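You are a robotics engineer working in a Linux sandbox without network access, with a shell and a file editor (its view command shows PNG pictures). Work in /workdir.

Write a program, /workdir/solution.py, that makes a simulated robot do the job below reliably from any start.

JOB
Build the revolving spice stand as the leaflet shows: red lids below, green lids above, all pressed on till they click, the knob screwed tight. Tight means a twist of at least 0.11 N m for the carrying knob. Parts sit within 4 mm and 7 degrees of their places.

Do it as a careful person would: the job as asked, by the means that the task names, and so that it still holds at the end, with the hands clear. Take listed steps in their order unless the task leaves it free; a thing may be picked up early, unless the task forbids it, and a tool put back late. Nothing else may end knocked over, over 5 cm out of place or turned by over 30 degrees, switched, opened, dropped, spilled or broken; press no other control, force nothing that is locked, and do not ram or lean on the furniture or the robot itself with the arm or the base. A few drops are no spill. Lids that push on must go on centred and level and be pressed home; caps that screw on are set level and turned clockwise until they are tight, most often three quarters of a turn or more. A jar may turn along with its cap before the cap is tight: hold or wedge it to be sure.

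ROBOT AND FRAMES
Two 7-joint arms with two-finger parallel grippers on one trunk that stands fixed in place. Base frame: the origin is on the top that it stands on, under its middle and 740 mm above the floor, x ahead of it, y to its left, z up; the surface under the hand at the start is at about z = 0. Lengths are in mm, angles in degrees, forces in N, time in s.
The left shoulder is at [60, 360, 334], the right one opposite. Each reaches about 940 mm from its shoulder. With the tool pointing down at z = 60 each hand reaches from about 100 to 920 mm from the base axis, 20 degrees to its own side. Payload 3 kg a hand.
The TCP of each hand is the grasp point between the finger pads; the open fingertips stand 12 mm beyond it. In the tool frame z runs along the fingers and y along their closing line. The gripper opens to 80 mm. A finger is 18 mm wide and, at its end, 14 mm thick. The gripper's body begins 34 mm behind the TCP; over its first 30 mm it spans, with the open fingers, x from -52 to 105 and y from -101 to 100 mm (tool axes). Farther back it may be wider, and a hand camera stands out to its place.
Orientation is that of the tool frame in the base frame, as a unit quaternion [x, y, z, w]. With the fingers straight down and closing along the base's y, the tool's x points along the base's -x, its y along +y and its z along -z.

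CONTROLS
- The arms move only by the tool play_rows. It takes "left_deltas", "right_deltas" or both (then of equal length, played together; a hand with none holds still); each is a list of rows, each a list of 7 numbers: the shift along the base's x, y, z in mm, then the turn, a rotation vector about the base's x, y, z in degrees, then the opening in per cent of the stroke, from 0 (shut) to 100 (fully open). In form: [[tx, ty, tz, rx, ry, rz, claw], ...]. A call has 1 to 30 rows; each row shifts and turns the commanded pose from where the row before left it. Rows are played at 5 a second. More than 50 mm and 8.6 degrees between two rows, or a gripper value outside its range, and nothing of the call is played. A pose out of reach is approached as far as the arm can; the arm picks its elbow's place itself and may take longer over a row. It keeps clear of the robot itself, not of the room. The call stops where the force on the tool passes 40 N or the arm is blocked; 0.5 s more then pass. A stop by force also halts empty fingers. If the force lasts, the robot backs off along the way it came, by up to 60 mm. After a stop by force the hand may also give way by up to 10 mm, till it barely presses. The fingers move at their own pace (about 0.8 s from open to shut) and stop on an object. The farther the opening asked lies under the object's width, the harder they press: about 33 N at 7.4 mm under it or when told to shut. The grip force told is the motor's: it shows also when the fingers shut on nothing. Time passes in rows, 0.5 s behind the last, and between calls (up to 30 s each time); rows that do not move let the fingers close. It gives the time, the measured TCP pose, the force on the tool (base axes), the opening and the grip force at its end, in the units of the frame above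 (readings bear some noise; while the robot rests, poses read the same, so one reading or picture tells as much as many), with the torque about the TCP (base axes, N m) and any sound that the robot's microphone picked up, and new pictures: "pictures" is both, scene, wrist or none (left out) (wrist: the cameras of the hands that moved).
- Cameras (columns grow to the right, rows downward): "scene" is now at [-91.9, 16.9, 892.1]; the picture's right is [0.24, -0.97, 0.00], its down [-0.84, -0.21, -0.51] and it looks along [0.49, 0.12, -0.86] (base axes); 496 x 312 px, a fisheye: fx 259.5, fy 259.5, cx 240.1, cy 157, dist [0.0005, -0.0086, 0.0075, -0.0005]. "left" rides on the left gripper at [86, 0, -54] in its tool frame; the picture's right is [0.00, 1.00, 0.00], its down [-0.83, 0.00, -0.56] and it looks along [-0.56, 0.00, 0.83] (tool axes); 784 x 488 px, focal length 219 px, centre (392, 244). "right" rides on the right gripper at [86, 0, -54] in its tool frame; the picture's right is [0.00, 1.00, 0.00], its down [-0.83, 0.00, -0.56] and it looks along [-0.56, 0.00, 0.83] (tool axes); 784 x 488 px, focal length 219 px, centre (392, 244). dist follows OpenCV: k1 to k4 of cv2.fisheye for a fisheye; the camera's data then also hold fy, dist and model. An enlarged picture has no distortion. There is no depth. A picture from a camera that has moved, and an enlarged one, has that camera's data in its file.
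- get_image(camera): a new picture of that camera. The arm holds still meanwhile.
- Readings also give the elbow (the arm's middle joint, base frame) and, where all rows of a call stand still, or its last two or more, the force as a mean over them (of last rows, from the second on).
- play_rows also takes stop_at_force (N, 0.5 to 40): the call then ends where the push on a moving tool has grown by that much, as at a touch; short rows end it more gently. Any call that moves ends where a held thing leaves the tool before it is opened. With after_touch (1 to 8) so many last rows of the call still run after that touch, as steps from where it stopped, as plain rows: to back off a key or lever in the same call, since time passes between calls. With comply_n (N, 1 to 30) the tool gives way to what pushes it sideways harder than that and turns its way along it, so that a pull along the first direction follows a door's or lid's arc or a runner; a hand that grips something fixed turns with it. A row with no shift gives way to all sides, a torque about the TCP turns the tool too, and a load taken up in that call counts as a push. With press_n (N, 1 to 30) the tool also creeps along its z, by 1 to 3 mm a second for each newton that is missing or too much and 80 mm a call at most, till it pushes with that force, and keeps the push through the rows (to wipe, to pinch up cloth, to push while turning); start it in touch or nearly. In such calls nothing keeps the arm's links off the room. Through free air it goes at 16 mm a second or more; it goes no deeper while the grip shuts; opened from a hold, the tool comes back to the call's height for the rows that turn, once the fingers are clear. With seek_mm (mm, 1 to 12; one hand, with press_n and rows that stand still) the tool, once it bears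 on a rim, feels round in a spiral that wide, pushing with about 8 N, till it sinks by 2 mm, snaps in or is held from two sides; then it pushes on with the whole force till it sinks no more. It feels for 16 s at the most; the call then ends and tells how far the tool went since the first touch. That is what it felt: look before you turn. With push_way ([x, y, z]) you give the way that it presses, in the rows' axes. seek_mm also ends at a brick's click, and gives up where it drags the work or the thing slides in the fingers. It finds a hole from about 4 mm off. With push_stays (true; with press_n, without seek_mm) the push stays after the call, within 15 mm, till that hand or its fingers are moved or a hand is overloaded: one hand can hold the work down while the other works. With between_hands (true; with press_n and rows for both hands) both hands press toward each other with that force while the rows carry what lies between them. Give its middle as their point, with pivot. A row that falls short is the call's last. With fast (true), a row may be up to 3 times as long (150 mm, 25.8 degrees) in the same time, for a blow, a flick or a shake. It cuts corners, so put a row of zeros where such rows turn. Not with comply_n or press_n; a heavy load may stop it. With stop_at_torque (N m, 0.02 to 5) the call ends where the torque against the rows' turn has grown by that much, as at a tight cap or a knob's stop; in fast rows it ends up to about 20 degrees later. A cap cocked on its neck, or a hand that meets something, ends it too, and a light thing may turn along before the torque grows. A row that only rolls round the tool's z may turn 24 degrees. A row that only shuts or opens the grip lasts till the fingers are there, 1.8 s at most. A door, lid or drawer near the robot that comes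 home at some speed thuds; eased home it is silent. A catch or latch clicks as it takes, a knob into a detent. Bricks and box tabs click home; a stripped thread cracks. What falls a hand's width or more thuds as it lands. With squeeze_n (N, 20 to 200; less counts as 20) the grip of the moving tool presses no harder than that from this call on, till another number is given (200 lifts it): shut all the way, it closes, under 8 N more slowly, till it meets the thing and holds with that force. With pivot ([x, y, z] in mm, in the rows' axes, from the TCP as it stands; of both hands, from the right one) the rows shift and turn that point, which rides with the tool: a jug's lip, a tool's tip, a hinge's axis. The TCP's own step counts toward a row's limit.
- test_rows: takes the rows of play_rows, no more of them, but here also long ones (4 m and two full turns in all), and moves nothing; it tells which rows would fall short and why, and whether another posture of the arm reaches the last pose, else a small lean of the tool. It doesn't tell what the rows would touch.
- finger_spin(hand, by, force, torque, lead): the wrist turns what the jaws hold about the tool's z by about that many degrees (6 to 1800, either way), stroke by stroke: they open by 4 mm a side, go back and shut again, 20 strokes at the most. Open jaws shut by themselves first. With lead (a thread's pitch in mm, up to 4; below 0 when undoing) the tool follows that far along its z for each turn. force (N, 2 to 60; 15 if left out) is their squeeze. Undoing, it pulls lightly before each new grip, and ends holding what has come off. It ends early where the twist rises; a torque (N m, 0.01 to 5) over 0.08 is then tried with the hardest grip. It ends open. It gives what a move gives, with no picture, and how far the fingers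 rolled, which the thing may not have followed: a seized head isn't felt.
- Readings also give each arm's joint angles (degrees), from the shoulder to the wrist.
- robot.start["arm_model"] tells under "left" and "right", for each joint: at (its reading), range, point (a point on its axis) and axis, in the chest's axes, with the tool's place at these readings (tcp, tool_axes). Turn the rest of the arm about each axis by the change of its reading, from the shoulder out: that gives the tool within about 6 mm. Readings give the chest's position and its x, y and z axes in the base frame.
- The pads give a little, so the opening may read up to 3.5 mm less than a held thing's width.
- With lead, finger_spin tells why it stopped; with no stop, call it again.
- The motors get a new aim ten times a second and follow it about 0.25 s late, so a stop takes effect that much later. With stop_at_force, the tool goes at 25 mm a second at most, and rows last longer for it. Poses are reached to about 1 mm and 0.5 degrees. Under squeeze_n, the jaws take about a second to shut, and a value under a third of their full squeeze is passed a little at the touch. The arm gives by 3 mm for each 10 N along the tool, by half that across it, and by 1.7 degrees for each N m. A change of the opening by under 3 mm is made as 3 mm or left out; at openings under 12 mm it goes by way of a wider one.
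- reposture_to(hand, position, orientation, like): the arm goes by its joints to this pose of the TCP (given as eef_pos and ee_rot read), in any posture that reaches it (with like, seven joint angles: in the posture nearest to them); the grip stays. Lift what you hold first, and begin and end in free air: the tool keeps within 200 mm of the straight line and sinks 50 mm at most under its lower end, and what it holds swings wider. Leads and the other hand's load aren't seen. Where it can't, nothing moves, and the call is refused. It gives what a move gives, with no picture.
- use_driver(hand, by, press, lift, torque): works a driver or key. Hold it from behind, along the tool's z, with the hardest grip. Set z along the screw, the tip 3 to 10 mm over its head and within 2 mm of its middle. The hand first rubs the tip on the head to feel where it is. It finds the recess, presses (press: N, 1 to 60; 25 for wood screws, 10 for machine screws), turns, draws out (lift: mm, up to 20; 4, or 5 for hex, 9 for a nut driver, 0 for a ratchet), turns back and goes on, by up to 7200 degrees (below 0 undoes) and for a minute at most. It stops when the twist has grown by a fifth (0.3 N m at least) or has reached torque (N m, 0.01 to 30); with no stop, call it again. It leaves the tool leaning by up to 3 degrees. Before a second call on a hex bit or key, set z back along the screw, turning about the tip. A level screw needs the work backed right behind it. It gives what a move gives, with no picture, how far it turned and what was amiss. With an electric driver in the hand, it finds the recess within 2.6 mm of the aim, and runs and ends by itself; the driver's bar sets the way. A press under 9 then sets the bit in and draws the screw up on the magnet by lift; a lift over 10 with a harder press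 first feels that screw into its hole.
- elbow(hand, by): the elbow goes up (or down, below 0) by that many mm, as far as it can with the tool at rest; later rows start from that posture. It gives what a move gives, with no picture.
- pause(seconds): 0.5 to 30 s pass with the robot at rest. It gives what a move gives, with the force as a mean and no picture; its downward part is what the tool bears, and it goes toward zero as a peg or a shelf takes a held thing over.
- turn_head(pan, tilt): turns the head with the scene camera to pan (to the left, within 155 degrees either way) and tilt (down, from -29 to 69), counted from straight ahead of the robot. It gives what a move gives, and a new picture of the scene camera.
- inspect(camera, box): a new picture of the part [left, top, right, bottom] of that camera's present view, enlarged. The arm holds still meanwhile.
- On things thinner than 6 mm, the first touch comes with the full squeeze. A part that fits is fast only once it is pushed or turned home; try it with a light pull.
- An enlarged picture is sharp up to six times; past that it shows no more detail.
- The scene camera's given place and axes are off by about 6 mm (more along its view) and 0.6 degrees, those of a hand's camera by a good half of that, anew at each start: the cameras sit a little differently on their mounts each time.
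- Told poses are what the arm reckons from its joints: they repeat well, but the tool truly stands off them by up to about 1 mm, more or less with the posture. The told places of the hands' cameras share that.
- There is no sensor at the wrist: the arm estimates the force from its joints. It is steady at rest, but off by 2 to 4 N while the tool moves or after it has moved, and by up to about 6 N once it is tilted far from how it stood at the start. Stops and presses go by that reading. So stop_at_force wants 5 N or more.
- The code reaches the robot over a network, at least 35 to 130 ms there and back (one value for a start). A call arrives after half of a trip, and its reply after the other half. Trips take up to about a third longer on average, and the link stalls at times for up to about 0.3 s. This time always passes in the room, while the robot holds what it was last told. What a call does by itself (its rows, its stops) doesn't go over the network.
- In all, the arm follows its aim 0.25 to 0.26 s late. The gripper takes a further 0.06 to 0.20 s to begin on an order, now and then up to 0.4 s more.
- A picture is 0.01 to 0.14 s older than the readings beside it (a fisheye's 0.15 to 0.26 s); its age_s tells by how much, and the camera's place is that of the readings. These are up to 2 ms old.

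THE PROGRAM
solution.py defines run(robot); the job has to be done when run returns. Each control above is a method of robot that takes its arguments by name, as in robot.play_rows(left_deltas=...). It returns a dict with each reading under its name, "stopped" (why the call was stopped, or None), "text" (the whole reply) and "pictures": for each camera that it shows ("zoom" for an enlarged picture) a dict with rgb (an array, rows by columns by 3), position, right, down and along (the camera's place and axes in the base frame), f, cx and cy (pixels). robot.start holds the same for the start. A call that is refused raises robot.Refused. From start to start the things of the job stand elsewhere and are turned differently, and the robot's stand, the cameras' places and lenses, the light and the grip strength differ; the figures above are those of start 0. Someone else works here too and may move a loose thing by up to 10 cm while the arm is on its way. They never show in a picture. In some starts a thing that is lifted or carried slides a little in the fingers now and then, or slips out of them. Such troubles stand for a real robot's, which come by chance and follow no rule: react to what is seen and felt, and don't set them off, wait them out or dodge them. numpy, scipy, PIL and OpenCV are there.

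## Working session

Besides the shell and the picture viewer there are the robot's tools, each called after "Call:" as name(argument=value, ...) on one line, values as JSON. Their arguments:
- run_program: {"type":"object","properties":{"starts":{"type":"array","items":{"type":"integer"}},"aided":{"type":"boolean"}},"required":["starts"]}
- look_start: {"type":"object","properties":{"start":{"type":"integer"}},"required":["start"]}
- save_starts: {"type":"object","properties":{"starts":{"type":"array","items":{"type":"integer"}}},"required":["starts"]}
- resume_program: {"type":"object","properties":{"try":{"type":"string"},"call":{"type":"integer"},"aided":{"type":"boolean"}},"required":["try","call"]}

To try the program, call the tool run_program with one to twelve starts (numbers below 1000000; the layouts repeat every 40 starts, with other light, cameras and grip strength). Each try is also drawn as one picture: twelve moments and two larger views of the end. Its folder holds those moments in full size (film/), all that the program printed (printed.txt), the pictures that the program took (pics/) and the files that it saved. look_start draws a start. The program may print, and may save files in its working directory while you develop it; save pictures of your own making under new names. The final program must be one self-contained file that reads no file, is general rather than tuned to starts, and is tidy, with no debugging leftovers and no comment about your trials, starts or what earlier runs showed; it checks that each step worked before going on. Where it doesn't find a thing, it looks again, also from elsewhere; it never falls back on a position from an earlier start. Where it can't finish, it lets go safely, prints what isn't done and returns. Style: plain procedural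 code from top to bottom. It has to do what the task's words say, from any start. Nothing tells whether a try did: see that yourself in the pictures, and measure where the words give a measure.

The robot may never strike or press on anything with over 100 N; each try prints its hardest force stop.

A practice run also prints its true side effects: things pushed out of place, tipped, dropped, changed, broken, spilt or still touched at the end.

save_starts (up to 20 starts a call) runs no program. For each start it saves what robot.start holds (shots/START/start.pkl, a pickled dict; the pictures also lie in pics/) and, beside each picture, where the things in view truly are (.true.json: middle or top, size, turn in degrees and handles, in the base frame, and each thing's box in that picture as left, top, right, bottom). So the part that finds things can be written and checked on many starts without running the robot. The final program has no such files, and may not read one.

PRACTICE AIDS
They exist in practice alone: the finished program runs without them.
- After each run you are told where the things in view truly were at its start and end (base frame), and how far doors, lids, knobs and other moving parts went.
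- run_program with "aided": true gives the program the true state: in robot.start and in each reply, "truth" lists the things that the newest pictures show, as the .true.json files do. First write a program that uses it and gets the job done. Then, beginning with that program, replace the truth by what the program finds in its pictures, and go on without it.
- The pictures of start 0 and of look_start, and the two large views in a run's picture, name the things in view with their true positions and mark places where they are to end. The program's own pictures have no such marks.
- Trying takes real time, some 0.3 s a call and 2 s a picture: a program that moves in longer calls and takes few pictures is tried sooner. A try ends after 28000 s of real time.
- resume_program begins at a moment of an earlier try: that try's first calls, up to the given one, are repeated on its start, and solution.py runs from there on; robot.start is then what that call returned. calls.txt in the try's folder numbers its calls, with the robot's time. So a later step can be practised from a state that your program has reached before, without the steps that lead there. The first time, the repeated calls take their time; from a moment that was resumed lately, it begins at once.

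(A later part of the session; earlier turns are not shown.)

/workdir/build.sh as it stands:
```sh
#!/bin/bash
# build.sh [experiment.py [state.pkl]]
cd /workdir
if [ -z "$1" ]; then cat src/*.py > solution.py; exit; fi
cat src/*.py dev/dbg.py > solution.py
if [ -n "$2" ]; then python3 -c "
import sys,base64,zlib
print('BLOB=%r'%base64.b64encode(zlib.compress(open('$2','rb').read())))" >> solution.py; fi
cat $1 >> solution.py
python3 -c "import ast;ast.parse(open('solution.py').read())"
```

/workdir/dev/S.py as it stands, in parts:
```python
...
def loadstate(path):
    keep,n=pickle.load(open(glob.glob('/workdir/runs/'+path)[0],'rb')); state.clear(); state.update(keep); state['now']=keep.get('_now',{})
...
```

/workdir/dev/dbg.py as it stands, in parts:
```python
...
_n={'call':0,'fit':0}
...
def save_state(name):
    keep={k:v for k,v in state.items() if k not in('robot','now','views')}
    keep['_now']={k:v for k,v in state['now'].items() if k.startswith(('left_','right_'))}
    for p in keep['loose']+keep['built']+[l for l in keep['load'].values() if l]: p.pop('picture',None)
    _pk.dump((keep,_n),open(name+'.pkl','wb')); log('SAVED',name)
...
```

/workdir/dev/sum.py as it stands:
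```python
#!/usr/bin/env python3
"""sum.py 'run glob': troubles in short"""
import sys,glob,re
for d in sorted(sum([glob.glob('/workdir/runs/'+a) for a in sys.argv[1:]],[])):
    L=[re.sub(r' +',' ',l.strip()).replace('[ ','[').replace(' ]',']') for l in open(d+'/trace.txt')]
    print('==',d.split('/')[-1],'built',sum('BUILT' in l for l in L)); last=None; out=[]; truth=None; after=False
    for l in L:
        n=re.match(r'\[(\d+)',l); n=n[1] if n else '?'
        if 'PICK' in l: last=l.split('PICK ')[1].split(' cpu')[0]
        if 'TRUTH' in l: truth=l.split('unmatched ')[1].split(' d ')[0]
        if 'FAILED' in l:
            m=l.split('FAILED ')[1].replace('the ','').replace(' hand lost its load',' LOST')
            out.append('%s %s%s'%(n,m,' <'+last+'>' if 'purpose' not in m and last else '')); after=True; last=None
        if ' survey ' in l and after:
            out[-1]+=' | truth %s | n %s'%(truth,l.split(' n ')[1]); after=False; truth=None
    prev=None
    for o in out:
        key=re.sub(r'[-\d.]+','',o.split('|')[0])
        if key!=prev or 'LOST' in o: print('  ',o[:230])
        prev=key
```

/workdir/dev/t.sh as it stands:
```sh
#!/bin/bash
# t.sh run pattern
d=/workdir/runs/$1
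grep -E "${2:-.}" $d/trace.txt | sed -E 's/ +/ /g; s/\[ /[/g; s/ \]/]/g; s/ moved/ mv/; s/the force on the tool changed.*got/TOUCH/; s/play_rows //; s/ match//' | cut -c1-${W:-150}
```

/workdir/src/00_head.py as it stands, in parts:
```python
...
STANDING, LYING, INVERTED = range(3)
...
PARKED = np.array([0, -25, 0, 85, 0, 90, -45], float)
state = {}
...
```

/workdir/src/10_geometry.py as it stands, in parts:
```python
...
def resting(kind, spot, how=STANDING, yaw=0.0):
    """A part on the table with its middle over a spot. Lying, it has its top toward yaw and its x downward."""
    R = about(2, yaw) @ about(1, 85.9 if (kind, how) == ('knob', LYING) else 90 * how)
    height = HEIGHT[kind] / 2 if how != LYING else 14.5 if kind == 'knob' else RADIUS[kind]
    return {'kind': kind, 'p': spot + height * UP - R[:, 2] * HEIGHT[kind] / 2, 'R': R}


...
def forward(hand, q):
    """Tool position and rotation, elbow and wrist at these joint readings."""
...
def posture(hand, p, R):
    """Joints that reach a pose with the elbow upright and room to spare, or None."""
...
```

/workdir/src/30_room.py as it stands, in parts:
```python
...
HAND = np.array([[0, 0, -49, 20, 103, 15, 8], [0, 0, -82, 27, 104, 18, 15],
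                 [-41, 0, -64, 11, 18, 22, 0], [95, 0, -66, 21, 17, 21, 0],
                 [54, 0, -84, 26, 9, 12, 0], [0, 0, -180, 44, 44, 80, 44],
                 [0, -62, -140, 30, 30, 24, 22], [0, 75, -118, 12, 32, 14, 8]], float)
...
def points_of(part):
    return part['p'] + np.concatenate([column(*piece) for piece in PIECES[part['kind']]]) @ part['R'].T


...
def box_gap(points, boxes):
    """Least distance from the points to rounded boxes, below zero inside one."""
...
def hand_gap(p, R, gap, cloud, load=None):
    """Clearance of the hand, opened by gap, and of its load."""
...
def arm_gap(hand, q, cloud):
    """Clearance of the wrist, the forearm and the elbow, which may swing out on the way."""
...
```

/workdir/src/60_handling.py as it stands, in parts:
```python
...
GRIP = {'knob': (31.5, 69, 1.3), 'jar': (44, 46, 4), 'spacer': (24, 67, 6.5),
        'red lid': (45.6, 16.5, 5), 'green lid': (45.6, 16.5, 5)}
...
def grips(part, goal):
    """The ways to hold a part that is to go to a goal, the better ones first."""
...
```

View /workdir/runs/058_start22/pics/000_scene.png

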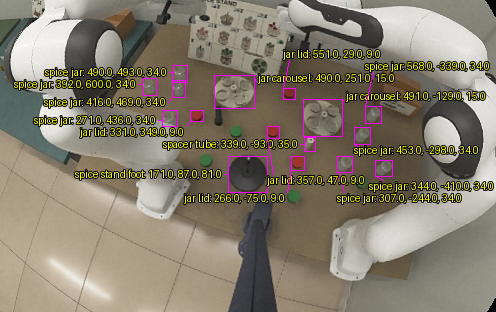

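```bash
cd /workdir; cat > dev/stop.py <<'EOF'

_add=add_part
def add_part(places):
    if 'first' not in _n: _n['first']=1; save_state('first')
    _n['adds']=_n.get('adds',0)+1
    if state['axis'][0]<300 and _n['adds']>7: save_state('cut'); raise SystemExit
    return _add(places)
_cal=calibrate
def calibrate(hand):
    try: _cal(hand)
    except Failed:
        _n['cf']=_n.get('cf',0)+1
        if _n['cf']>0: raise SystemExit
        raise
_run=run
def run(robot):
    try: _run(robot)
    except SystemExit: print('cut')
EOF
./build.sh dev/stop.py
```

```text
(no output)
```

Call:
run_program(starts=[20,21,22,23,24,26], aided=true)

```text
start 20: the program ran to its end; ended at 1318 s after 996 calls; force stops 0; side effects: none; picture: runs/059_start20/film.png
truly, at the start (base frame, mm): spice stand foot middle [408.0, -23.0, 81.0], turned -102.0 degrees; jar carousel middle [492.0, 179.0, 15.0], turned -80.0 degrees; spice jar middle [486.0, 331.0, 34.0], turned -96.0 degrees; spice jar middle [293.0, 270.0, 34.0], turned 141.0 degrees; spice jar middle [526.0, 428.0, 34.0], turned -128.0 degrees; spice jar middle [291.0, 394.0, 34.0], turned 70.0 degrees; jar carousel middle [536.0, -244.0, 15.0], turned 170.0 degrees; spice jar middle [520.0, -517.0, 34.0], turned 143.0 degrees; spice jar middle [594.0, -402.0, 34.0], turned -2.0 degrees; spice jar middle [56.0, -127.0, 34.0], turned 31.0 degrees; spice jar middle [382.0, -413.0, 34.0], turned -172.0 degrees; spacer tube middle [293.0, -161.0, 35.0], turned 145.0 degrees; jar lid middle [379.0, 351.0, 9.0], turned -116.0 degrees; jar lid middle [546.0, 17.0, 9.0], turned -94.0 degrees; jar lid middle [146.0, 254.0, 9.0], turned 64.0 degrees; jar lid middle [241.0, 39.0, 9.0], turned 48.0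 degrees
truly, at the end (base frame, mm): spice stand foot middle [408.0, -23.0, 81.0], turned -102.0 degrees; jar carousel middle [407.0, -23.0, 135.0], turned -59.0 degrees; spice jar middle [458.0, -36.0, 58.0], turned -22.0 degrees; spice jar middle [459.0, -36.0, 158.0], turned 155.0 degrees; spice jar middle [393.0, -74.0, 58.0], turned 144.0 degrees; spice jar middle [355.0, -9.0, 158.0], turned -94.0 degrees; jar carousel middle [407.0, -23.0, 35.0], turned -151.0 degrees; spice jar middle [356.0, -9.0, 58.0], turned -171.0 degrees; spice jar middle [394.0, -75.0, 158.0], turned 47.0 degrees; spice jar middle [421.0, 28.0, 158.0], turned -111.0 degrees; jar lid middle [393.0, -74.0, 91.0], turned -50.0 degrees; jar lid middle [356.0, -9.0, 91.0], turned 138.0 degrees; jar lid middle [459.0, -36.0, 191.0], turned -100.0 degrees; jar lid middle [421.0, 28.0, 191.0], turned -111.0 degrees; jar lid middle [355.0, -9.0, 191.0], turned 175.0 degrees; jar lid middle [394.0, -75.0, 191.0], turned -84.0 degrees
Planning anew: the right hand finds no way to the red lid.
Looking again: the fingers met something at the red lid.
Looking again: the right hand stopped short: it strayed from its way.
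Looking again: the knob has moved.
The stand is built and its knob is tight.

start 21: the program ran to its end; ended at 48 s after 52 calls; force stops 0; side effects: none; picture: runs/059_start21/film.png
truly, at the start (base frame, mm): spice stand foot middle [378.0, 172.0, 81.0], turned -92.0 degrees; jar carousel middle [485.0, 360.0, 15.0], turned -90.0 degrees; spice jar middle [245.0, 475.0, 34.0], turned 89.0 degrees; spice jar middle [431.0, 575.0, 34.0], turned -174.0 degrees; spice jar middle [512.0, 567.0, 34.0], turned 177.0 degrees; jar carousel middle [686.0, 39.0, 15.0], turned -174.0 degrees; spice jar middle [441.0, 36.0, 34.0], turned 141.0 degrees; spice jar middle [623.0, -162.0, 34.0], turned 106.0 degrees; spice jar middle [344.0, -317.0, 34.0], turned 15.0 degrees; spice jar middle [477.0, -280.0, 34.0], turned -62.0 degrees; spacer tube middle [329.0, -51.0, 35.0], turned 171.0 degrees; jar lid middle [323.0, 508.0, 9.0], turned 156.0 degrees; jar lid middle [508.0, 130.0, 9.0], turned 117.0 degrees; jar lid middle [250.0, 194.0, 9.0], turned -96.0 degrees; jar lid middle [360.0, 33.0, 9.0], turned -162.0 degrees; jar lid middle [256.0, -34.0, 9.0], turned -142.0 degrees
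truly, at the end (base frame, mm): spice stand foot middle [378.0, 172.0, 81.0], turned -92.0 degrees; jar carousel middle [485.0, 360.0, 15.0], turned -90.0 degrees; spice jar middle [245.0, 475.0, 34.0], turned 89.0 degrees; spice jar middle [431.0, 575.0, 34.0], turned -174.0 degrees; spice jar middle [178.0, 568.0, 34.0], turned -147.0 degrees; spice jar middle [512.0, 567.0, 34.0], turned 177.0 degrees; jar carousel middle [686.0, 39.0, 15.0], turned -174.0 degrees; spice jar middle [441.0, 36.0, 34.0], turned 141.0 degrees; spice jar middle [623.0, -162.0, 34.0], turned 106.0 degrees; spice jar middle [344.0, -317.0, 34.0], turned 15.0 degrees; spice jar middle [477.0, -280.0, 34.0], turned -62.0 degrees; spacer tube middle [329.0, -51.0, 35.0], turned 171.0 degrees; jar lid middle [323.0, 508.0, 9.0], turned 156.0 degrees; jar lid middle [508.0, 130.0, 9.0], turned 117.0 degrees; jar lid middle [250.0, 194.0, 9.0], turned -96.0 degrees; jar lid middle [360.0, 33.0, 9.0], turned -162.0 degrees
cut

start 22: the program ran to its end; ended at 414 s after 311 calls; force stops 0; side effects: none; picture: runs/059_start22/film.png
truly, at the start (base frame, mm): spice stand foot middle [171.0, 87.0, 81.0], turned 50.0 degrees; jar carousel middle [490.0, 251.0, 15.0], turned -88.0 degrees; spice jar middle [416.0, 469.0, 34.0], turned -178.0 degrees; spice jar middle [392.0, 600.0, 34.0], turned 12.0 degrees; spice jar middle [271.0, 436.0, 34.0], turned 25.0 degrees; spice jar middle [490.0, 493.0, 34.0], turned 123.0 degrees; jar carousel middle [491.0, -129.0, 15.0], turned -85.0 degrees; spice jar middle [453.0, -298.0, 34.0], turned 159.0 degrees; spice jar middle [344.0, -410.0, 34.0], turned -8.0 degrees; spice jar middle [307.0, -244.0, 34.0], turned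 18.0 degrees; spice jar middle [568.0, -339.0, 34.0], turned -2.0 degrees; spacer tube middle [339.0, -93.0, 35.0], turned 147.0 degrees; jar lid middle [331.0, 349.0, 9.0], turned -7.0 degrees; jar lid middle [357.0, 47.0, 9.0], turned 145.0 degrees; jar lid middle [551.0, 29.0, 9.0], turned 2.0 degrees; jar lid middle [266.0, -75.0, 9.0], turned -116.0 degrees
truly, at the end (base frame, mm): spice stand foot middle [171.0, 87.0, 81.0], turned 50.0 degrees; jar carousel middle [170.0, 88.0, 35.0], turned 35.0 degrees; spice jar middle [414.0, -310.0, 34.0], turned 91.0 degrees; spice jar middle [392.0, 600.0, 34.0], turned 12.0 degrees; spice jar middle [223.0, 79.0, 58.0], turned 89.0 degrees; spice jar middle [490.0, 493.0, 34.0], turned 123.0 degrees; jar carousel middle [491.0, -129.0, 15.0], turned -85.0 degrees; spice jar middle [162.0, 34.0, 58.0], turned 150.0 degrees; spice jar middle [317.0, -214.0, 34.0], turned 82.0 degrees; spice jar middle [462.0, 147.0, 34.0], turned 62.0 degrees; spice jar middle [180.0, 141.0, 58.0], turned 89.0 degrees; spacer tube middle [339.0, -93.0, 35.0], turned 147.0 degrees; jar lid middle [331.0, 349.0, 9.0], turned -7.0 degrees; jar lid middle [357.0, 47.0, 9.0], turned 145.0 degrees; jar lid middle [551.0, 29.0, 9.0], turned 2.0 degrees; jar lid middle [266.0, -75.0, 9.0], turned -116.0 degrees
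cut

start 23: the program ran to its end; ended at 583 s after 496 calls; force stops 0; side effects: none; picture: runs/059_start23/film.png
truly, at the start (base frame, mm): spice stand foot middle [246.0, 264.0, 81.0], turned -65.0 degrees; jar carousel middle [495.0, 336.0, 15.0], turned -91.0 degrees; spice jar middle [451.0, 466.0, 34.0], turned 3.0 degrees; spice jar middle [562.0, 667.0, 34.0], turned -172.0 degrees; jar carousel middle [624.0, 63.0, 15.0], turned -4.0 degrees; spice jar middle [299.0, -334.0, 34.0], turned 177.0 degrees; spice jar middle [239.0, -162.0, 34.0], turned -107.0 degrees; spice jar middle [473.0, -142.0, 34.0], turned 34.0 degrees; spice jar middle [682.0, -140.0, 34.0], turned 149.0 degrees; spacer tube middle [405.0, 224.0, 35.0], turned 6.0 degrees; jar lid middle [332.0, 54.0, 9.0], turned -137.0 degrees; jar lid middle [159.0, -192.0, 9.0], turned 92.0 degrees; jar lid middle [333.0, 403.0, 9.0], turned 100.0 degrees; jar lid middle [353.0, -240.0, 9.0], turned 148.0 degrees; jar lid middle [261.0, 119.0, 9.0], turned 179.0 degrees; jar lid middle [406.0, 138.0, 9.0], turned -95.0 degrees
truly, at the end (base frame, mm): spice stand foot middle [245.0, 264.0, 81.0], turned -65.0 degrees; jar carousel middle [495.0, 336.0, 15.0], turned -91.0 degrees; spice jar middle [234.0, 423.0, 34.0], turned 141.0 degrees; spice jar middle [185.0, 500.0, 34.0], turned 0.0 degrees; spice jar middle [383.0, -164.0, 22.0], turned -64.0 degrees; spice jar middle [562.0, 667.0, 34.0], turned -172.0 degrees; jar carousel middle [245.0, 264.0, 35.0], turned 61.0 degrees; spice jar middle [463.0, 2.0, 34.0], turned -168.0 degrees; spice jar middle [297.0, 278.0, 58.0], turned -136.0 degrees; spice jar middle [260.0, 212.0, 58.0], turned 109.0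 degrees; spice jar middle [231.0, 316.0, 58.0], turned 90.0 degrees; spacer tube middle [405.0, 224.0, 35.0], turned 6.0 degrees; jar lid middle [332.0, 54.0, 9.0], turned -137.0 degrees; jar lid middle [159.0, -192.0, 9.0], turned 92.0 degrees; jar lid middle [333.0, 403.0, 9.0], turned 100.0 degrees; jar lid middle [353.0, -240.0, 9.0], turned 148.0 degrees
Looking again: the carousel has moved.
Looking again: the left hand lost its load.
cut

start 24: the program ran to its end; ended at 1668 s after 1232 calls; force stops 0; side effects: none; picture: runs/059_start24/film.png
truly, at the start (base frame, mm): spice stand foot middle [434.0, -32.0, 81.0], turned -94.0 degrees; jar carousel middle [487.0, 174.0, 15.0], turned 7.0 degrees; spice jar middle [497.0, 347.0, 34.0], turned 40.0 degrees; spice jar middle [547.0, 436.0, 34.0], turned 16.0 degrees; spice jar middle [236.0, 291.0, 34.0], turned 69.0 degrees; spice jar middle [328.0, 454.0, 34.0], turned 115.0 degrees; jar carousel middle [556.0, -227.0, 15.0], turned -72.0 degrees; spice jar middle [113.0, -156.0, 34.0], turned -161.0 degrees; spice jar middle [400.0, -448.0, 34.0], turned 18.0 degrees; spice jar middle [516.0, -486.0, 34.0], turned -49.0 degrees; spice jar middle [703.0, -320.0, 34.0], turned 179.0 degrees; spacer tube middle [567.0, 31.0, 35.0], turned -5.0 degrees; jar lid middle [318.0, 94.0, 9.0], turned -59.0 degrees; jar lid middle [280.0, -107.0, 9.0], turned -131.0 degrees; jar lid middle [125.0, -37.0, 9.0], turned 33.0 degrees; jar lid middle [284.0, -30.0, 9.0], turned 159.0 degrees
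truly, at the end (base frame, mm): jar carousel middle [434.0, -32.0, 135.0], turned 35.0 degrees; spice jar middle [423.0, -84.0, 58.0], turned 42.0 degrees; spice jar middle [382.0, -19.0, 58.0], turned -162.0 degrees; spice jar middle [445.0, 21.0, 158.0], turned -32.0 degrees; spice jar middle [381.0, -22.0, 158.0], turned -61.0 degrees; jar carousel middle [434.0, -31.0, 35.0], turned -57.0 degrees; spice jar middle [425.0, -85.0, 158.0], turned 94.0 degrees; spice jar middle [488.0, -41.0, 158.0], turned 128.0 degrees; spice jar middle [446.0, 22.0, 58.0], turned -119.0 degrees; jar lid middle [423.0, -84.0, 91.0], turned -25.0 degrees; jar lid middle [382.0, -19.0, 91.0], turned 131.0 degrees; jar lid middle [381.0, -22.0, 191.0], turned -147.0 degrees; jar lid middle [488.0, -41.0, 191.0], turned 173.0 degrees; jar lid middle [425.0, -85.0, 191.0], turned 100.0 degrees; jar lid middle [445.0, 21.0, 191.0], turned 107.0 degrees; carrying knob middle [434.0, -32.0, 189.0], turned 105.0 degrees
Looking again: the left hand lost its load.
Looking again: the fingers met something at the jar.
Looking again: the right hand stopped short: it strayed from its way.
Looking again: the left hand lost its load.
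Planning anew: the left hand finds no way to the green lid.
Looking again: the left hand lost its load.
Looking again: the fingers met something at the knob.
Planning anew: the right hand finds no way to the knob.
Looking again: things were moved for a fallen knob.
The stand is built and its knob is tight.

start 26: the program ran to its end; ended at 1292 s after 908 calls; force stops 0; side effects: none; picture: runs/059_start26/film.png
truly, at the start (base frame, mm): spice stand foot middle [359.0, -226.0, 81.0], turned -172.0 degrees; jar carousel middle [485.0, -40.0, 15.0], turned -90.0 degrees; spice jar middle [273.0, -35.0, 34.0], turned 20.0 degrees; spice jar middle [261.0, 126.0, 34.0], turned 126.0 degrees; spice jar middle [565.0, 120.0, 34.0], turned 69.0 degrees; spice jar middle [453.0, 270.0, 34.0], turned 167.0 degrees; jar carousel middle [595.0, -334.0, 15.0], turned 176.0 degrees; spice jar middle [339.0, -402.0, 34.0], turned 72.0 degrees; spice jar middle [234.0, -378.0, 34.0], turned 153.0 degrees; spice jar middle [552.0, -498.0, 34.0], turned -40.0 degrees; spice jar middle [475.0, -546.0, 34.0], turned -148.0 degrees; spacer tube middle [242.0, -121.0, 35.0], turned -3.0 degrees; jar lid middle [207.0, -253.0, 9.0], turned -119.0 degrees; jar lid middle [165.0, -165.0, 9.0], turned 111.0 degrees; jar lid middle [506.0, -199.0, 9.0], turned 120.0 degrees; jar lid middle [335.0, -484.0, 9.0], turned -54.0 degrees
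truly, at the end (base frame, mm): jar carousel middle [359.0, -226.0, 35.0], turned 168.0 degrees; spice jar middle [313.0, -254.0, 158.0], turned 68.0 degrees; spice jar middle [402.0, -195.0, 158.0], turned 110.0 degrees; jar carousel middle [358.0, -225.0, 135.0], turned 169.0 degrees; spice jar middle [330.0, -181.0, 58.0], turned 58.0 degrees; spice jar middle [387.0, -269.0, 158.0], turned 18.0 degrees; spice jar middle [404.0, -198.0, 58.0], turned -8.0 degrees; spice jar middle [328.0, -181.0, 158.0], turned -41.0 degrees; jar lid middle [330.0, -181.0, 91.0], turned -101.0 degrees; jar lid middle [328.0, -181.0, 191.0], turned -78.0 degrees; jar lid middle [402.0, -195.0, 191.0], turned 21.0 degrees; jar lid middle [387.0, -269.0, 191.0], turned -43.0 degrees; jar lid middle [313.0, -254.0, 191.0], turned 105.0 degrees; carrying knob middle [359.0, -226.0, 189.0], turned 72.0 degrees
Planning anew: the left hand finds no way to the red lid.
Planning anew: the left hand finds no way to the red lid.
Planning anew: the left hand finds no way to the red lid.
Looking again: the fingers met something at the knob.
Looking again: a knob had to be drawn out.
The stand is built and its knob is tight.
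```

```bash
cd /workdir; python3 dev/sum.py 059_start20 059_start24 059_start26; echo; W=200 dev/t.sh 059_start26 | awk '/PICK knob/{f=1} f' | head -50
```

```text
== 059_start20 built 20
   486 right hand finds no way to red lid <red lid right [145.98 253.42 -0.23] tilt 38>
   496 fingers met something at red lid <red lid right [145.98 253.42 -0.23] tilt 46>
   497 right hand stopped short: it strayed from its way | truth None | n 21 kno 276 197L 0.59
   895 knob has moved <knob left [276.98 197.7 11.34] tilt 62> | truth spice jar [462. 171. 34.] tilt 0 | n 21 kno 276 197L 0.56
== 059_start24 built 20
   159 left LOST <carousel left [555.55 -226.7 0.01] tilt 0> | truth jar carousel [559. -221. 15.] tilt 0 | n 21 kno 180 158L 0.37; jar 327 453 0.68
   581 fingers met something at jar <jar right [235.34 291.13 0.22] tilt 15>
   582 right hand stopped short: it strayed from its way | truth None | n 21 kno 180 158L 0.42; jar 327 453 0.69; jar 112 -155 0.70
   708 left LOST <jar left [112.36 -155.46 0.26] tilt 30> | truth spice jar [112. -154. 34.] tilt 0 | n 21 kno 180 158L 0.43
   924 left hand finds no way to green lid <green lid left [194.23 -389.58 -0.3] tilt 30>
   936 left LOST <green lid left [194.23 -389.58 -0.3] tilt 38> | truth None | n 21 gre 405 -287I 0.78; kno 180 158L 0.64
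   1054 fingers met something at knob <knob left [180.42 158.4 11.06] tilt 135> | truth None | n 21 kno 184 161L 0.46
   1100 right hand finds no way to knob <knob right [184.35 161.98 11.59] tilt -105>
   1107 things were moved for a fallen knob | truth None | n 21 kno 227 80L 0.48
== 059_start26 built 20
   383 left hand finds no way to red lid <red lid left [207.08 -252.67 -0.13] tilt 30>
   745 fingers met something at knob <knob right [262.16 -532.47 11.37] tilt 135> | truth spice jar [438. -21. 34.] tilt 0 | n 21 kno 264 -527L 0.50
   790 a knob had to be drawn out | truth None | n 21 kno 267 -552L 0.59

[738 t=849] PICK knob right [262.16 -532.47 11.37] tilt 135 cpu 91
[742 t=861] fit 215 knob 0.81 p [261.42 -532.93 11.21] mv [-0.75 -0.47 -0.16] turn [-0. -0. -0.58]
[744 t=862] fit 216 knob 0.73 p [261.27 -532.71 11.42] mv [-0.15 0.22 0.21] turn [-0. -0. -0.03]
[745 t=864] right {'stop_at_force': 9} p [227.5, -484.8, 24.5] F [-2.0, 0.0, -0.7] T [-0.02, -0.01, -0.01] open 47.1 | stopped in row 3 (right hand): TOUCH
[745 t=864] FAILED the fingers met something at the knob
[745 t=864] SAVED failed_745
[784 t=907] fit 217 knob 0.10 p [251.69 -515.38 -0.] mv [5.69 -11.38 -0.] turn [0. 0. -0.01]
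[784 t=907] fit 218 knob 0.28 p [264.9 -529.82 11.73] mv [57.4 -25.82 -0.01] turn [-0. 0. 123.14]
[784 t=907] fit 219 knob 0.50 p [264.77 -527.96 11.74] mv [-0.13 1.86 0.01] turn [0. 0. 1.43]
[784 t=907] fit 220 knob 0.32 p [220.58 -465.34 11.75] mv [-44.32 64.48 0.02] turn [-0. 0. -177.52]
[784 t=907] survey 8 walls [819. -915. 508.] axis [358.19 -224.97] n 21 kno 264 -527L 0.50
[784 t=907] RESCUE knob False cpu 0
[787 t=943] right {'stop_at_force': 9} p [228.1, -475.4, 52.4] F [-0.1, -0.6, -0.8] T [-0.08, 0.07, 0.1] open 2.4 | 
[788 t=944] right {'stop_at_force': 6} p [227.8, -475.1, 47.5] F [-0.6, -0.5, 1.3] T [0.05, -0.03, -0.15] open 2.4 | stopped in row 3 (right hand): TOUCH
[789 t=947] right {'press_n': 8, 'push_way': [0, 0, -1]} p [220.3, -431.4, 44.0] F [-1.3, -1.0, -1.1] T [-0.12, -0.01, -0.16] open 2.4 | right hand out of reach, approached as far as the arm can: row 
[790 t=954] FAILED a knob had to be drawn out
[790 t=954] SAVED failed_790
[828 t=1000] fit 221 knob 0.20 p [235.42 -497.97 0.] mv [-7.58 6.03 0.] turn [0. -0. -0.03]
[828 t=1000] fit 222 knob 0.47 p [265.95 -553.28 11.53] mv [61.45 -49.28 -0.21] turn [-0. 0. 112.6]
[828 t=1000] fit 223 knob 0.59 p [267.11 -552.85 11.44] mv [1.16 0.43 -0.09] turn [-0. -0. 1.58]
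[828 t=1000] fit 224 knob 0.36 p [236.15 -482.14 11.55] mv [-29.8 71.14 0.01] turn [0. -0. -179.42]
[828 t=1000] survey 8 walls [819. -918. 508.] axis [358.19 -224.97] n 21 kno 267 -552L 0.59
[828 t=1000] PICK knob right [267.11 -552.85 11.44] tilt 115 cpu 145
[831 t=1011] fit 225 knob 0.66 p [266.43 -553.78 10.66] mv [-0.68 -0.93 -0.78] turn [-0. -0. 0.14]
[833 t=1013] fit 226 knob 0.71 p [266.53 -553.73 10.28] mv [0.1 0.05 -0.38] turn [-0. -0. 0.07]
[834 t=1015] right {'stop_at_force': 9} p [240.1, -494.7, 16.5] F [-1.1, 0.1, -0.3] T [-0.2, -0.09, 0.09] open 48.0 | 
[835 t=1015] fit 227 knob 0.36 p [267.31 -553.38 10.66] mv [0.89 0.4 -0.] turn [0. 0. 0.67]
[843 t=1031] fit 228 knob 0.46 p [350.68 2.91 85.63] mv [-1.99 0.3 0.78] turn [0. 1.76 -0.1]
[843 t=1031] fit 229 knob 0.43 p [349.95 3.26 87.59] mv [-1.65 0.36 -1.3] turn [0. -1.99 -0.21]
[843 t=1031] fit 230 knob 0.43 p [355.92 -0.52 66.35] mv [-6.99 -0.36 20.42] turn [-0.08 20.74 0.39]
[845 t=1035] right {'stop_at_force': 6} p [418.7, 3.3, 21.6] F [0.4, 0.0, -0.9] T [0.01, 0.04, -0.02] open 31.0 | 
[845 t=1035] LOWER knob by 30 (6,) rel [-5.72 228.13 15.94] lag -0.4
[847 t=1037] PICK knob left [351.5 3. 11.74] tilt -45 cpu 147
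[854 t=1051] fit 231 knob 0.44 p [349.88 1.72 11.58] mv [-1.62 -1.28 -0.16] turn [0. 0. -0.12]
[856 t=1052] fit 232 knob 0.76 p [349.39 1.51 10.6] mv [-0.48 -0.21 -0.98] turn [0. 0. -0.03]
[857 t=1055] left {'stop_at_force': 9} p [414.7, 0.9, 17.5] F [-3.8, -1.7, -0.9] T [0.12, -0.29, -0.03] open 47.9 | 
[858 t=1055] fit 233 knob 0.58 p [349.46 1.75 11.03] mv [-0.41 0.03 -0.55] turn [0. 0. -0.28]
[865 t=1065] fit 234 knob 0.82 p [458.88 38.66 59.37] mv [-0.06 0.13 2.12] turn [0.02 -1.62 -0.23]
[865 t=1065] fit 235 knob 0.85 p [458.05 37.24 58.28] mv [-0.46 0.12 4.06] turn [0. -0.66 -0.01]
[865 t=1065] fit 236 knob 0.83 p [458.8 38.55 59.34] mv [-0.14 0.13 2.24] turn [0.02 -1.91 -0.25]
[867 t=1069] left {'stop_at_force': 6} p [438.7, 3.8, 66.7] F [-2.3, 0.4, -2.4] T [-0.3, 0.0, 0.27] open 31.6 | stopped in row 7 (left hand): TOUCH
[867 t=1069] LOWER knob by 32 (6,) rel [80.42 227.78 -0.08] lag 0.0
[869 t=1072] PICK knob left [438. 3. 0.] tilt 0 cpu 148
[873 t=1076] fit 237 knob 0.65 p [438.64 4.06 -0.44] mv [0.64 1.06 -0.44] turn [-0. -0. -0.06]
[875 t=1076] fit 238 knob 0.78 p [438.26 3.97 -0.93] mv [-0.38 -0.09 -0.49] turn [-0. -0. 0.14]
[876 t=1079] left {'stop_at_force': 9} p [438.5, 4.0, 67.9] F [-1.3, -0.2, 0.5] T [0.04, -0.11, -0.03] open 47.7 | 
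[877 t=1079] fit 239 knob 0.79 p [438.56 3.58 -0.79] mv [-0.09 -0.48 -0.35] turn [-0. -0. 0.17]
[886 t=1089] fit 240 carousel 0.85 p [358.56 -225.02 119.88] mv [0.37 -0.04 -0.12] turn [0.13 0.1 1.41]
[887 t=1089] fit 241 rod 0.78 p [358.91 -225.63 0.06] mv [0.35 -0.61 0.06] turn [0. 0. 0.]
[890 t=1091] fit 242 knob 0.79 p [358.22 -225.06 191.61] mv [-0.05 0.66 0.25] turn [0.16 0.13 -0.01]
```

```bash
cd /workdir; cat > dev/peek.py <<'EOF'
def run(robot):
    t = robot.start['text']
    print(' / '.join(l[:200] for l in t.split('\n') if l.strip() and not l.startswith(('left', 'right', 'chest', 'head pan'))))
    for h in ('left', 'right'):
        print(h, robot.start[h + '_eef_pos'], robot.start[h + '_ee_rot'], robot.start[h + '_opening'], robot.start[h + '_joint angles'])
EOF
cp dev/peek.py solution.py; awk '{printf "%s %s %s;", $1,$2,substr($4,1,4)}' runs/059_start26/calls.txt | tr ';' '\n' | sed -n '785,795p;828,870p' | tr '\n' ';'
```

```text
785 937.4 test;786 939.2 play;787 942.7 play;788 943.9 play;789 947.0 play;790 953.6 play;791 954.4 play;792 955.7 play;793 960.0 play;794 965.8 repo;795 965.9 test;828 1000.1 insp;829 1008.2 test;830 1011.0 play;831 1011.1 insp;832 1012.7 play;833 1012.8 insp;834 1015.2 play;835 1015.3 insp;836 1017.0 play;837 1017.8 play;838 1019.1 play;839 1019.4 test;840 1026.0 play;841 1029.8 play;842 1031.3 repo;843 1031.4 insp;844 1032.8 play;845 1034.6 play;846 1035.5 play;847 1036.9 play;848 1038.4 test;849 1044.0 play;850 1045.5 repo;851 1045.6 test;852 1050.2 play;853 1051.3 repo;854 1051.4 insp;855 1052.2 play;856 1052.3 insp;857 1054.7 play;858 1054.8 insp;859 1056.5 play;860 1057.3 play;861 1058.7 play;862 1058.8 test;863 1063.7 play;864 1065.2 repo;865 1065.3 insp;866 1066.7 play;867 1069.0 play;868 1070.1 play;869 1071.5 play;870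 1071.8 test;
```

Call:
resume_program(try="057_start26", call=835)

```text
start 26: the program ran to its end; ended at 1025 s after 0 calls; force stops 0; side effects: none; picture: runs/060_start26/film.png
truly, at the start (base frame, mm): spice stand foot middle [359.0, -226.0, 81.0], turned -172.0 degrees; jar carousel middle [485.0, -40.0, 15.0], turned -90.0 degrees; spice jar middle [273.0, -35.0, 34.0], turned 20.0 degrees; spice jar middle [261.0, 126.0, 34.0], turned 126.0 degrees; spice jar middle [565.0, 120.0, 34.0], turned 69.0 degrees; spice jar middle [453.0, 270.0, 34.0], turned 167.0 degrees; jar carousel middle [595.0, -334.0, 15.0], turned 176.0 degrees; spice jar middle [339.0, -402.0, 34.0], turned 72.0 degrees; spice jar middle [234.0, -378.0, 34.0], turned 153.0 degrees; spice jar middle [552.0, -498.0, 34.0], turned -40.0 degrees; spice jar middle [475.0, -546.0, 34.0], turned -148.0 degrees; spacer tube middle [242.0, -121.0, 35.0], turned -3.0 degrees; jar lid middle [207.0, -253.0, 9.0], turned -119.0 degrees; jar lid middle [165.0, -165.0, 9.0], turned 111.0 degrees; jar lid middle [506.0, -199.0, 9.0], turned 120.0 degrees; jar lid middle [335.0, -484.0, 9.0], turned -54.0 degrees
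truly, at the end (base frame, mm): spice stand foot middle [359.0, -226.0, 81.0], turned -172.0 degrees; jar carousel middle [359.0, -226.0, 35.0], turned 167.0 degrees; spice jar middle [314.0, -254.0, 158.0], turned 75.0 degrees; spice jar middle [314.0, -255.0, 58.0], turned -32.0 degrees; spice jar middle [403.0, -196.0, 158.0], turned 110.0 degrees; jar carousel middle [358.0, -225.0, 135.0], turned 168.0 degrees; spice jar middle [331.0, -180.0, 58.0], turned 58.0 degrees; spice jar middle [535.0, -148.0, 22.0], turned -68.0 degrees; spice jar middle [405.0, -199.0, 58.0], turned -9.0 degrees; spice jar middle [329.0, -181.0, 158.0], turned -42.0 degrees; jar lid middle [314.0, -255.0, 91.0], turned 137.0 degrees; jar lid middle [328.0, -181.0, 191.0], turned -79.0 degrees; jar lid middle [403.0, -196.0, 191.0], turned 20.0 degrees; jar lid middle [505.0, -162.0, 23.0], turned 116.0 degrees; jar lid middle [314.0, -254.0, 191.0], turned 98.0 degrees; carrying knob middle [270.0, -512.0, 14.0], turned 32.0 degrees
every row is in reach
left [472.3, 359.9, 782.9] [0.369, 0.892, 0.102, 0.24] 79.8 [0.5, -25.3, -0.2, 85.5, -0.5, 89.6, -44.8]
right [298.5, -111.6, 369.8] [0.0, 0.966, 0.001, -0.258] 79.8 [28.6, -22.5, 6.5, 134.8, 18.7, 93.0, 30.7]
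```

```bash
cd /workdir; W=520 dev/t.sh 059_start26 '^\[(78[5-9]|79[0-4]) '; ls runs/060_start26 runs/060_start26/film | head -30;  awk '{printf "%s %s %s;", $1,$2,substr($4,1,4)}' runs/060_start26/calls.txt | tr ';' '\n' | sed -n '745,836p' | tr '\n' ';'
```

```text
[787 t=943] right {'stop_at_force': 9} p [228.1, -475.4, 52.4] F [-0.1, -0.6, -0.8] T [-0.08, 0.07, 0.1] open 2.4 | 
[788 t=944] right {'stop_at_force': 6} p [227.8, -475.1, 47.5] F [-0.6, -0.5, 1.3] T [0.05, -0.03, -0.15] open 2.4 | stopped in row 3 (right hand): TOUCH
[789 t=947] right {'press_n': 8, 'push_way': [0, 0, -1]} p [220.3, -431.4, 44.0] F [-1.3, -1.0, -1.1] T [-0.12, -0.01, -0.16] open 2.4 | right hand out of reach, approached as far as the arm can: row 13 (row 13: joint 4 at its end (1 is at the shoulder); short by 4.0 mm and 0.0 degrees)
[790 t=954] FAILED a knob had to be drawn out
[790 t=954] SAVED failed_790
runs/060_start26:
calls.txt
film
film.png
printed.txt
solution.py

runs/060_start26/film:
00_0s.png
01_35s.png
02_76s.png
03_118s.png
04_164s.png
05_238s.png
06_340s.png
07_466s.png
08_639s.png
09_754s.png
10_887s.png
11_1025s.png
745 876.4 play;746 877.7 play;747 879.0 play;748 879.1 insp;749 886.6 test;750 890.8 play;751 892.3 repo;752 892.4 insp;753 893.2 play;754 893.3 insp;755 895.8 play;756 896.6 play;757 897.9 play;758 898.0 test;759 903.1 play;760 904.5 repo;761 904.6 test;762 907.5 play;763 907.5 get_;764 907.6 test;765 910.0 play;766 911.2 repo;767 911.2 get_;768 911.3 test;769 914.2 play;770 914.2 get_;771 914.3 test;772 917.5 play;773 919.0 repo;774 919.1 test;775 922.0 play;776 922.1 get_;777 922.2 test;778 924.7 play;779 924.8 get_;780 924.9 test;781 927.2 play;782 928.4 repo;783 928.4 get_;784 928.5 test;785 930.1 play;786 930.1 get_;787 930.2 test;788 933.0 play;789 934.1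 repo;790 934.1 get_;791 935.8 test;792 938.9 play;793 940.7 repo;794 940.8 insp;795 970.9 test;796 973.0 play;797 976.4 play;798 977.5 play;799 982.1 play;800 982.9 play;801 983.6 play;802 988.5 play;803 990.9 play;804 995.1 repo;805 995.2 test;806 998.1 play;807 999.2 repo;808 999.3 get_;809 999.4 test;810 1001.7 play;811 1003.7 repo;812 1003.7 get_;813 1003.8 test;814 1005.8 play;815 1005.9 get_;816 1006.0 test;817 1009.4 play;818 1010.9 repo;819 1011.0 test;820 1013.9 play;821 1014.0 get_;822 1014.1 test;823 1016.0 play;824 1016.1 get_;825 1016.2 test;826 1017.8 play;827 1017.8 get_;828 1017.9 test;829 1019.5 play;830 1020.7 repo;831 1020.8 get_;832 1020.9 test;833 1023.6 play;834 1023.7 get_;835 1024.8 test;
```

Call:
resume_program(try="057_start26", call=803)

```text
start 26: the program ran to its end; ended at 991 s after 0 calls; force stops 0; side effects: none; picture: runs/061_start26/film.png
truly, at the start (base frame, mm): spice stand foot middle [359.0, -226.0, 81.0], turned -172.0 degrees; jar carousel middle [485.0, -40.0, 15.0], turned -90.0 degrees; spice jar middle [273.0, -35.0, 34.0], turned 20.0 degrees; spice jar middle [261.0, 126.0, 34.0], turned 126.0 degrees; spice jar middle [565.0, 120.0, 34.0], turned 69.0 degrees; spice jar middle [453.0, 270.0, 34.0], turned 167.0 degrees; jar carousel middle [595.0, -334.0, 15.0], turned 176.0 degrees; spice jar middle [339.0, -402.0, 34.0], turned 72.0 degrees; spice jar middle [234.0, -378.0, 34.0], turned 153.0 degrees; spice jar middle [552.0, -498.0, 34.0], turned -40.0 degrees; spice jar middle [475.0, -546.0, 34.0], turned -148.0 degrees; spacer tube middle [242.0, -121.0, 35.0], turned -3.0 degrees; jar lid middle [207.0, -253.0, 9.0], turned -119.0 degrees; jar lid middle [165.0, -165.0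, 9.0], turned 111.0 degrees; jar lid middle [506.0, -199.0, 9.0], turned 120.0 degrees; jar lid middle [335.0, -484.0, 9.0], turned -54.0 degrees
truly, at the end (base frame, mm): spice stand foot middle [359.0, -226.0, 81.0], turned -172.0 degrees; jar carousel middle [359.0, -226.0, 35.0], turned 167.0 degrees; spice jar middle [387.0, -271.0, 58.0], turned 94.0 degrees; spice jar middle [312.0, -254.0, 158.0], turned 66.0 degrees; spice jar middle [314.0, -255.0, 58.0], turned -32.0 degrees; spice jar middle [403.0, -197.0, 158.0], turned 109.0 degrees; jar carousel middle [358.0, -225.0, 135.0], turned 167.0 degrees; spice jar middle [331.0, -180.0, 58.0], turned 58.0 degrees; spice jar middle [386.0, -271.0, 158.0], turned 19.0 degrees; spice jar middle [405.0, -199.0, 58.0], turned -9.0 degrees; spice jar middle [329.0, -181.0, 158.0], turned -43.0 degrees; jar lid middle [314.0, -255.0, 91.0], turned 137.0 degrees; jar lid middle [386.0, -271.0, 191.0], turned -42.0 degrees; jar lid middle [312.0, -255.0, 191.0], turned 89.0 degrees; carrying knob middle [270.0, -512.0, 14.0], turned 32.0 degrees
t: 990.9
left [473.0, 359.8, 783.4] [0.37, 0.893, 0.098, 0.238] 79.8 [0.6, -24.7, -0.4, 84.7, -0.1, 90.3, -44.9]
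right [242.5, -388.8, 151.2] [0.371, 0.892, 0.099, -0.238] 1.3 [105.9, 54.0, -112.7, 171.5, 52.4, 86.1, -16.5]
```

```bash
cd /workdir; cat > dev/q.py <<'EOF'
from S import *
loadstate('059_start26/failed_790.pkl')
q0=np.array([105.9, 54.0, -112.7, 171.5, 52.4, 86.1, -16.5]); p,R=forward('right',q0)[:2]; q=posture('right',p,R); print(p,q)
st=np.concatenate([points_of(b) for b in state['built']])
for tgt in (q,PARKED):
    if tgt is not None: print([ (forward('right',s)[0].round().astype(int).tolist(), round(hand_gap(*forward('right',s)[:2],2,st)), round(arm_gap('right',s,st))) for s in np.linspace(q0,tgt,7)])
for kind in GRIP:
    part=resting(kind,np.zeros(3),LYING); body=points_of({'kind':kind,'p':np.zeros(3),'R':np.eye(3)})
    print(kind,[(round(g['tilt']),round(box_gap((body-g['p'])@g['R'],HAND))) for g in grips(part,{})])
    part=resting(kind,np.zeros(3))
    print('  standing',[(round(g['tilt']),round(box_gap((body-g['p'])@g['R'],HAND))) for g in grips(part,{})])
EOF
cd dev; python3 q.py; cd ..; W=420 dev/t.sh 059_start20 '^\[(48[6-9]|49[0-7]) ' | grep -v SAVED;  W=420 dev/t.sh 059_start24 '^\[(57[5-9]|58[0-2]) ' | grep -v SAVED; W=200 dev/t.sh 059_start21
```

```text
[ 242.22 -388.98  151.11] None
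[([242, -389, 151], 30, 100), ([281, -373, 136], 16, 100), ([351, -341, 141], -15, 100), ([447, -313, 203], 30, 100), ([535, -317, 344], 30, 100), ([558, -350, 555], 30, 100), ([472, -360, 783], 30, 100)]
knob [(-45, 15), (70, 16), (62, 15), (-52, 15), (82, 18), (89, 19), (-86, 19), (-65, 16), (115, 6), (135, -10), (-110, 15)]
  standing [(0, 26), (15, 22), (-15, 22), (30, 19), (-30, 19), (38, 18), (46, 17), (54, 16), (65, 16)]
jar [(-45, 8), (70, 13), (62, 11), (-52, 9), (82, 15), (89, 16), (-86, 16), (-65, 12), (115, 6), (135, -4), (-110, 8), (96, 25), (96, 25), (126, 25), (126, 25), (124, 25), (124, 25)]
  standing [(0, 12), (15, 8), (-15, 8), (30, 6), (-30, 6), (38, 5), (46, 5), (54, 6), (65, 8)]
spacer [(-45, 22), (70, 25), (62, 24), (-52, 23), (82, 27), (89, 29), (-86, 28), (-65, 24), (115, 13), (135, -3), (-110, 20), (96, 28), (96, 28), (126, 28), (126, 28), (124, 28), (124, 28)]
  standing [(0, 30), (15, 28), (-15, 28), (30, 25), (-30, 26), (38, 24), (46, 23), (54, 23), (65, 22)]
red lid [(-45, 20), (70, 17), (62, 18), (-52, 19), (82, 16), (89, 16), (-86, 16), (-65, 17), (115, 11), (135, 10), (-110, 12)]
  standing [(0, 30), (15, 26), (-15, 26), (30, 21), (-30, 21), (38, 19), (46, 17), (54, 18)]
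green lid [(-45, 20), (70, 17), (62, 18), (-52, 19), (82, 16), (89, 16), (-86, 16), (-65, 17), (115, 11), (135, 10), (-110, 12)]
  standing [(0, 30), (15, 26), (-15, 26), (30, 21), (-30, 21), (38, 19), (46, 17), (54, 18)]
[486 t=456] test_rows right {} p None F None T None open None | right hand would fall short: row 28 (row 28: the arm would meet the robot's body; short by 26.0 mm and 4.0 degrees; no clear posture reaches the last pose from here; it does with the tool turned by [8.0, 11.0, 6.0] degrees about the base axes)
[486 t=456] FAILED the right hand finds no way to the red lid
[486 t=456] PICK red lid right [145.98 253.42 -0.23] tilt 46 cpu 49
[487 t=456] test_rows right {} p None F None T None open None | right hand would fall short: row 28 (row 28: the arm would meet the robot's body; short by 4.0 mm and 0.0 degrees; no clear posture reaches the last pose from here; it does with the tool turned by [0.0, 15.0, 0.0] degrees about the base axes)
[488 t=456] test_rows right {} p None F None T None open None | right hand would fall short: row 29 (row 29: the arm would meet the robot's body; short by 4.0 mm and 0.0 degrees; no clear posture reaches the last pose from here; it does with the tool turned by [0.0, 15.0, 0.0] degrees about the base axes)
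[489 t=456] test_rows right {} p None F None T None open None | right hand would fall short: row 28 (row 28: the arm would meet the robot's body; short by 4.0 mm and 0.0 degrees; no clear posture reaches the last pose from here; it does with the tool turned by [0.0, 15.0, 0.0] degrees about the base axes)
[493 t=495] fit 117 red lid 0.99 p [145.07 255.06 -0.17] mv [-0.91 1.64 0.06] turn [-0. 0. 0.08]
[495 t=496] fit 118 red lid 1.00 p [145.1 255.11 0.04] mv [0.03 0.06 0.21] turn [-0. 0. 0.11]
[496 t=498] right {'stop_at_force': 9} p [161.5, 255.3, 39.0] F [1.2, -0.7, -0.4] T [0.33, 0.16, 0.2] open 61.8 | right hand out of reach, approached as far as the arm can: row 2 (row 2: the arm would meet the robot's body; short by 6.0 mm and 0.0 degrees)
[496 t=498] FAILED the fingers met something at the red lid
[497 t=499] FAILED the right hand stopped short: it strayed from its way
[575 t=672] fit 214 jar 0.64 p [486.1 -42.83 123.7] mv [0.38 0.42 -0.5] turn [0.14 0.29 0.51]
[575 t=672] BUILT jar 1 0
[575 t=672] PICK jar right [235.34 291.13 0.22] tilt 15 cpu 65
[578 t=678] fit 215 jar 0.83 p [234.91 291.35 0.05] mv [-0.43 0.22 -0.17] turn [-0. -0. -0.06]
[580 t=679] fit 216 jar 0.86 p [234.77 291.46 0.17] mv [-0.14 0.11 0.12] turn [-0. -0. -0.28]
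[581 t=681] right {'stop_at_force': 9} p [235.7, 291.8, 54.6] F [0.4, -0.7, -1.3] T [-0.01, -0.05, 0.04] open 60.0 | right hand out of reach, approached as far as the arm can: row 3 (row 3: the arm would meet the robot's body; short by 8.0 mm and 0.0 degrees)
[581 t=681] FAILED the fingers met something at the jar
[582 t=682] FAILED the right hand stopped short: it strayed from its way
[44 t=38] fit 1 carousel 0.89 p [687.97 38.35 5.55] mv [0.97 -0.65 5.55] turn [0.17 -0.23 -39.6]
[48 t=42] fit 2 carousel 0.84 p [486.93 359.43 5.58] mv [3.93 -0.57 5.58] turn [0.23 -0.22 -45.22]
[48 t=42] survey 10 walls [825. -528. 919.] axis [378. 171.] n 3 
[52 t=48] fit 3 carousel 0.84 p [485.75 360.61 4.58] mv [-1.18 1.18 -1.] turn [-0.13 0.63 0.06]
[52 t=48] FAILED the right camera did not see a carousel well enough
[52 t=48] SAVED failed_52
```

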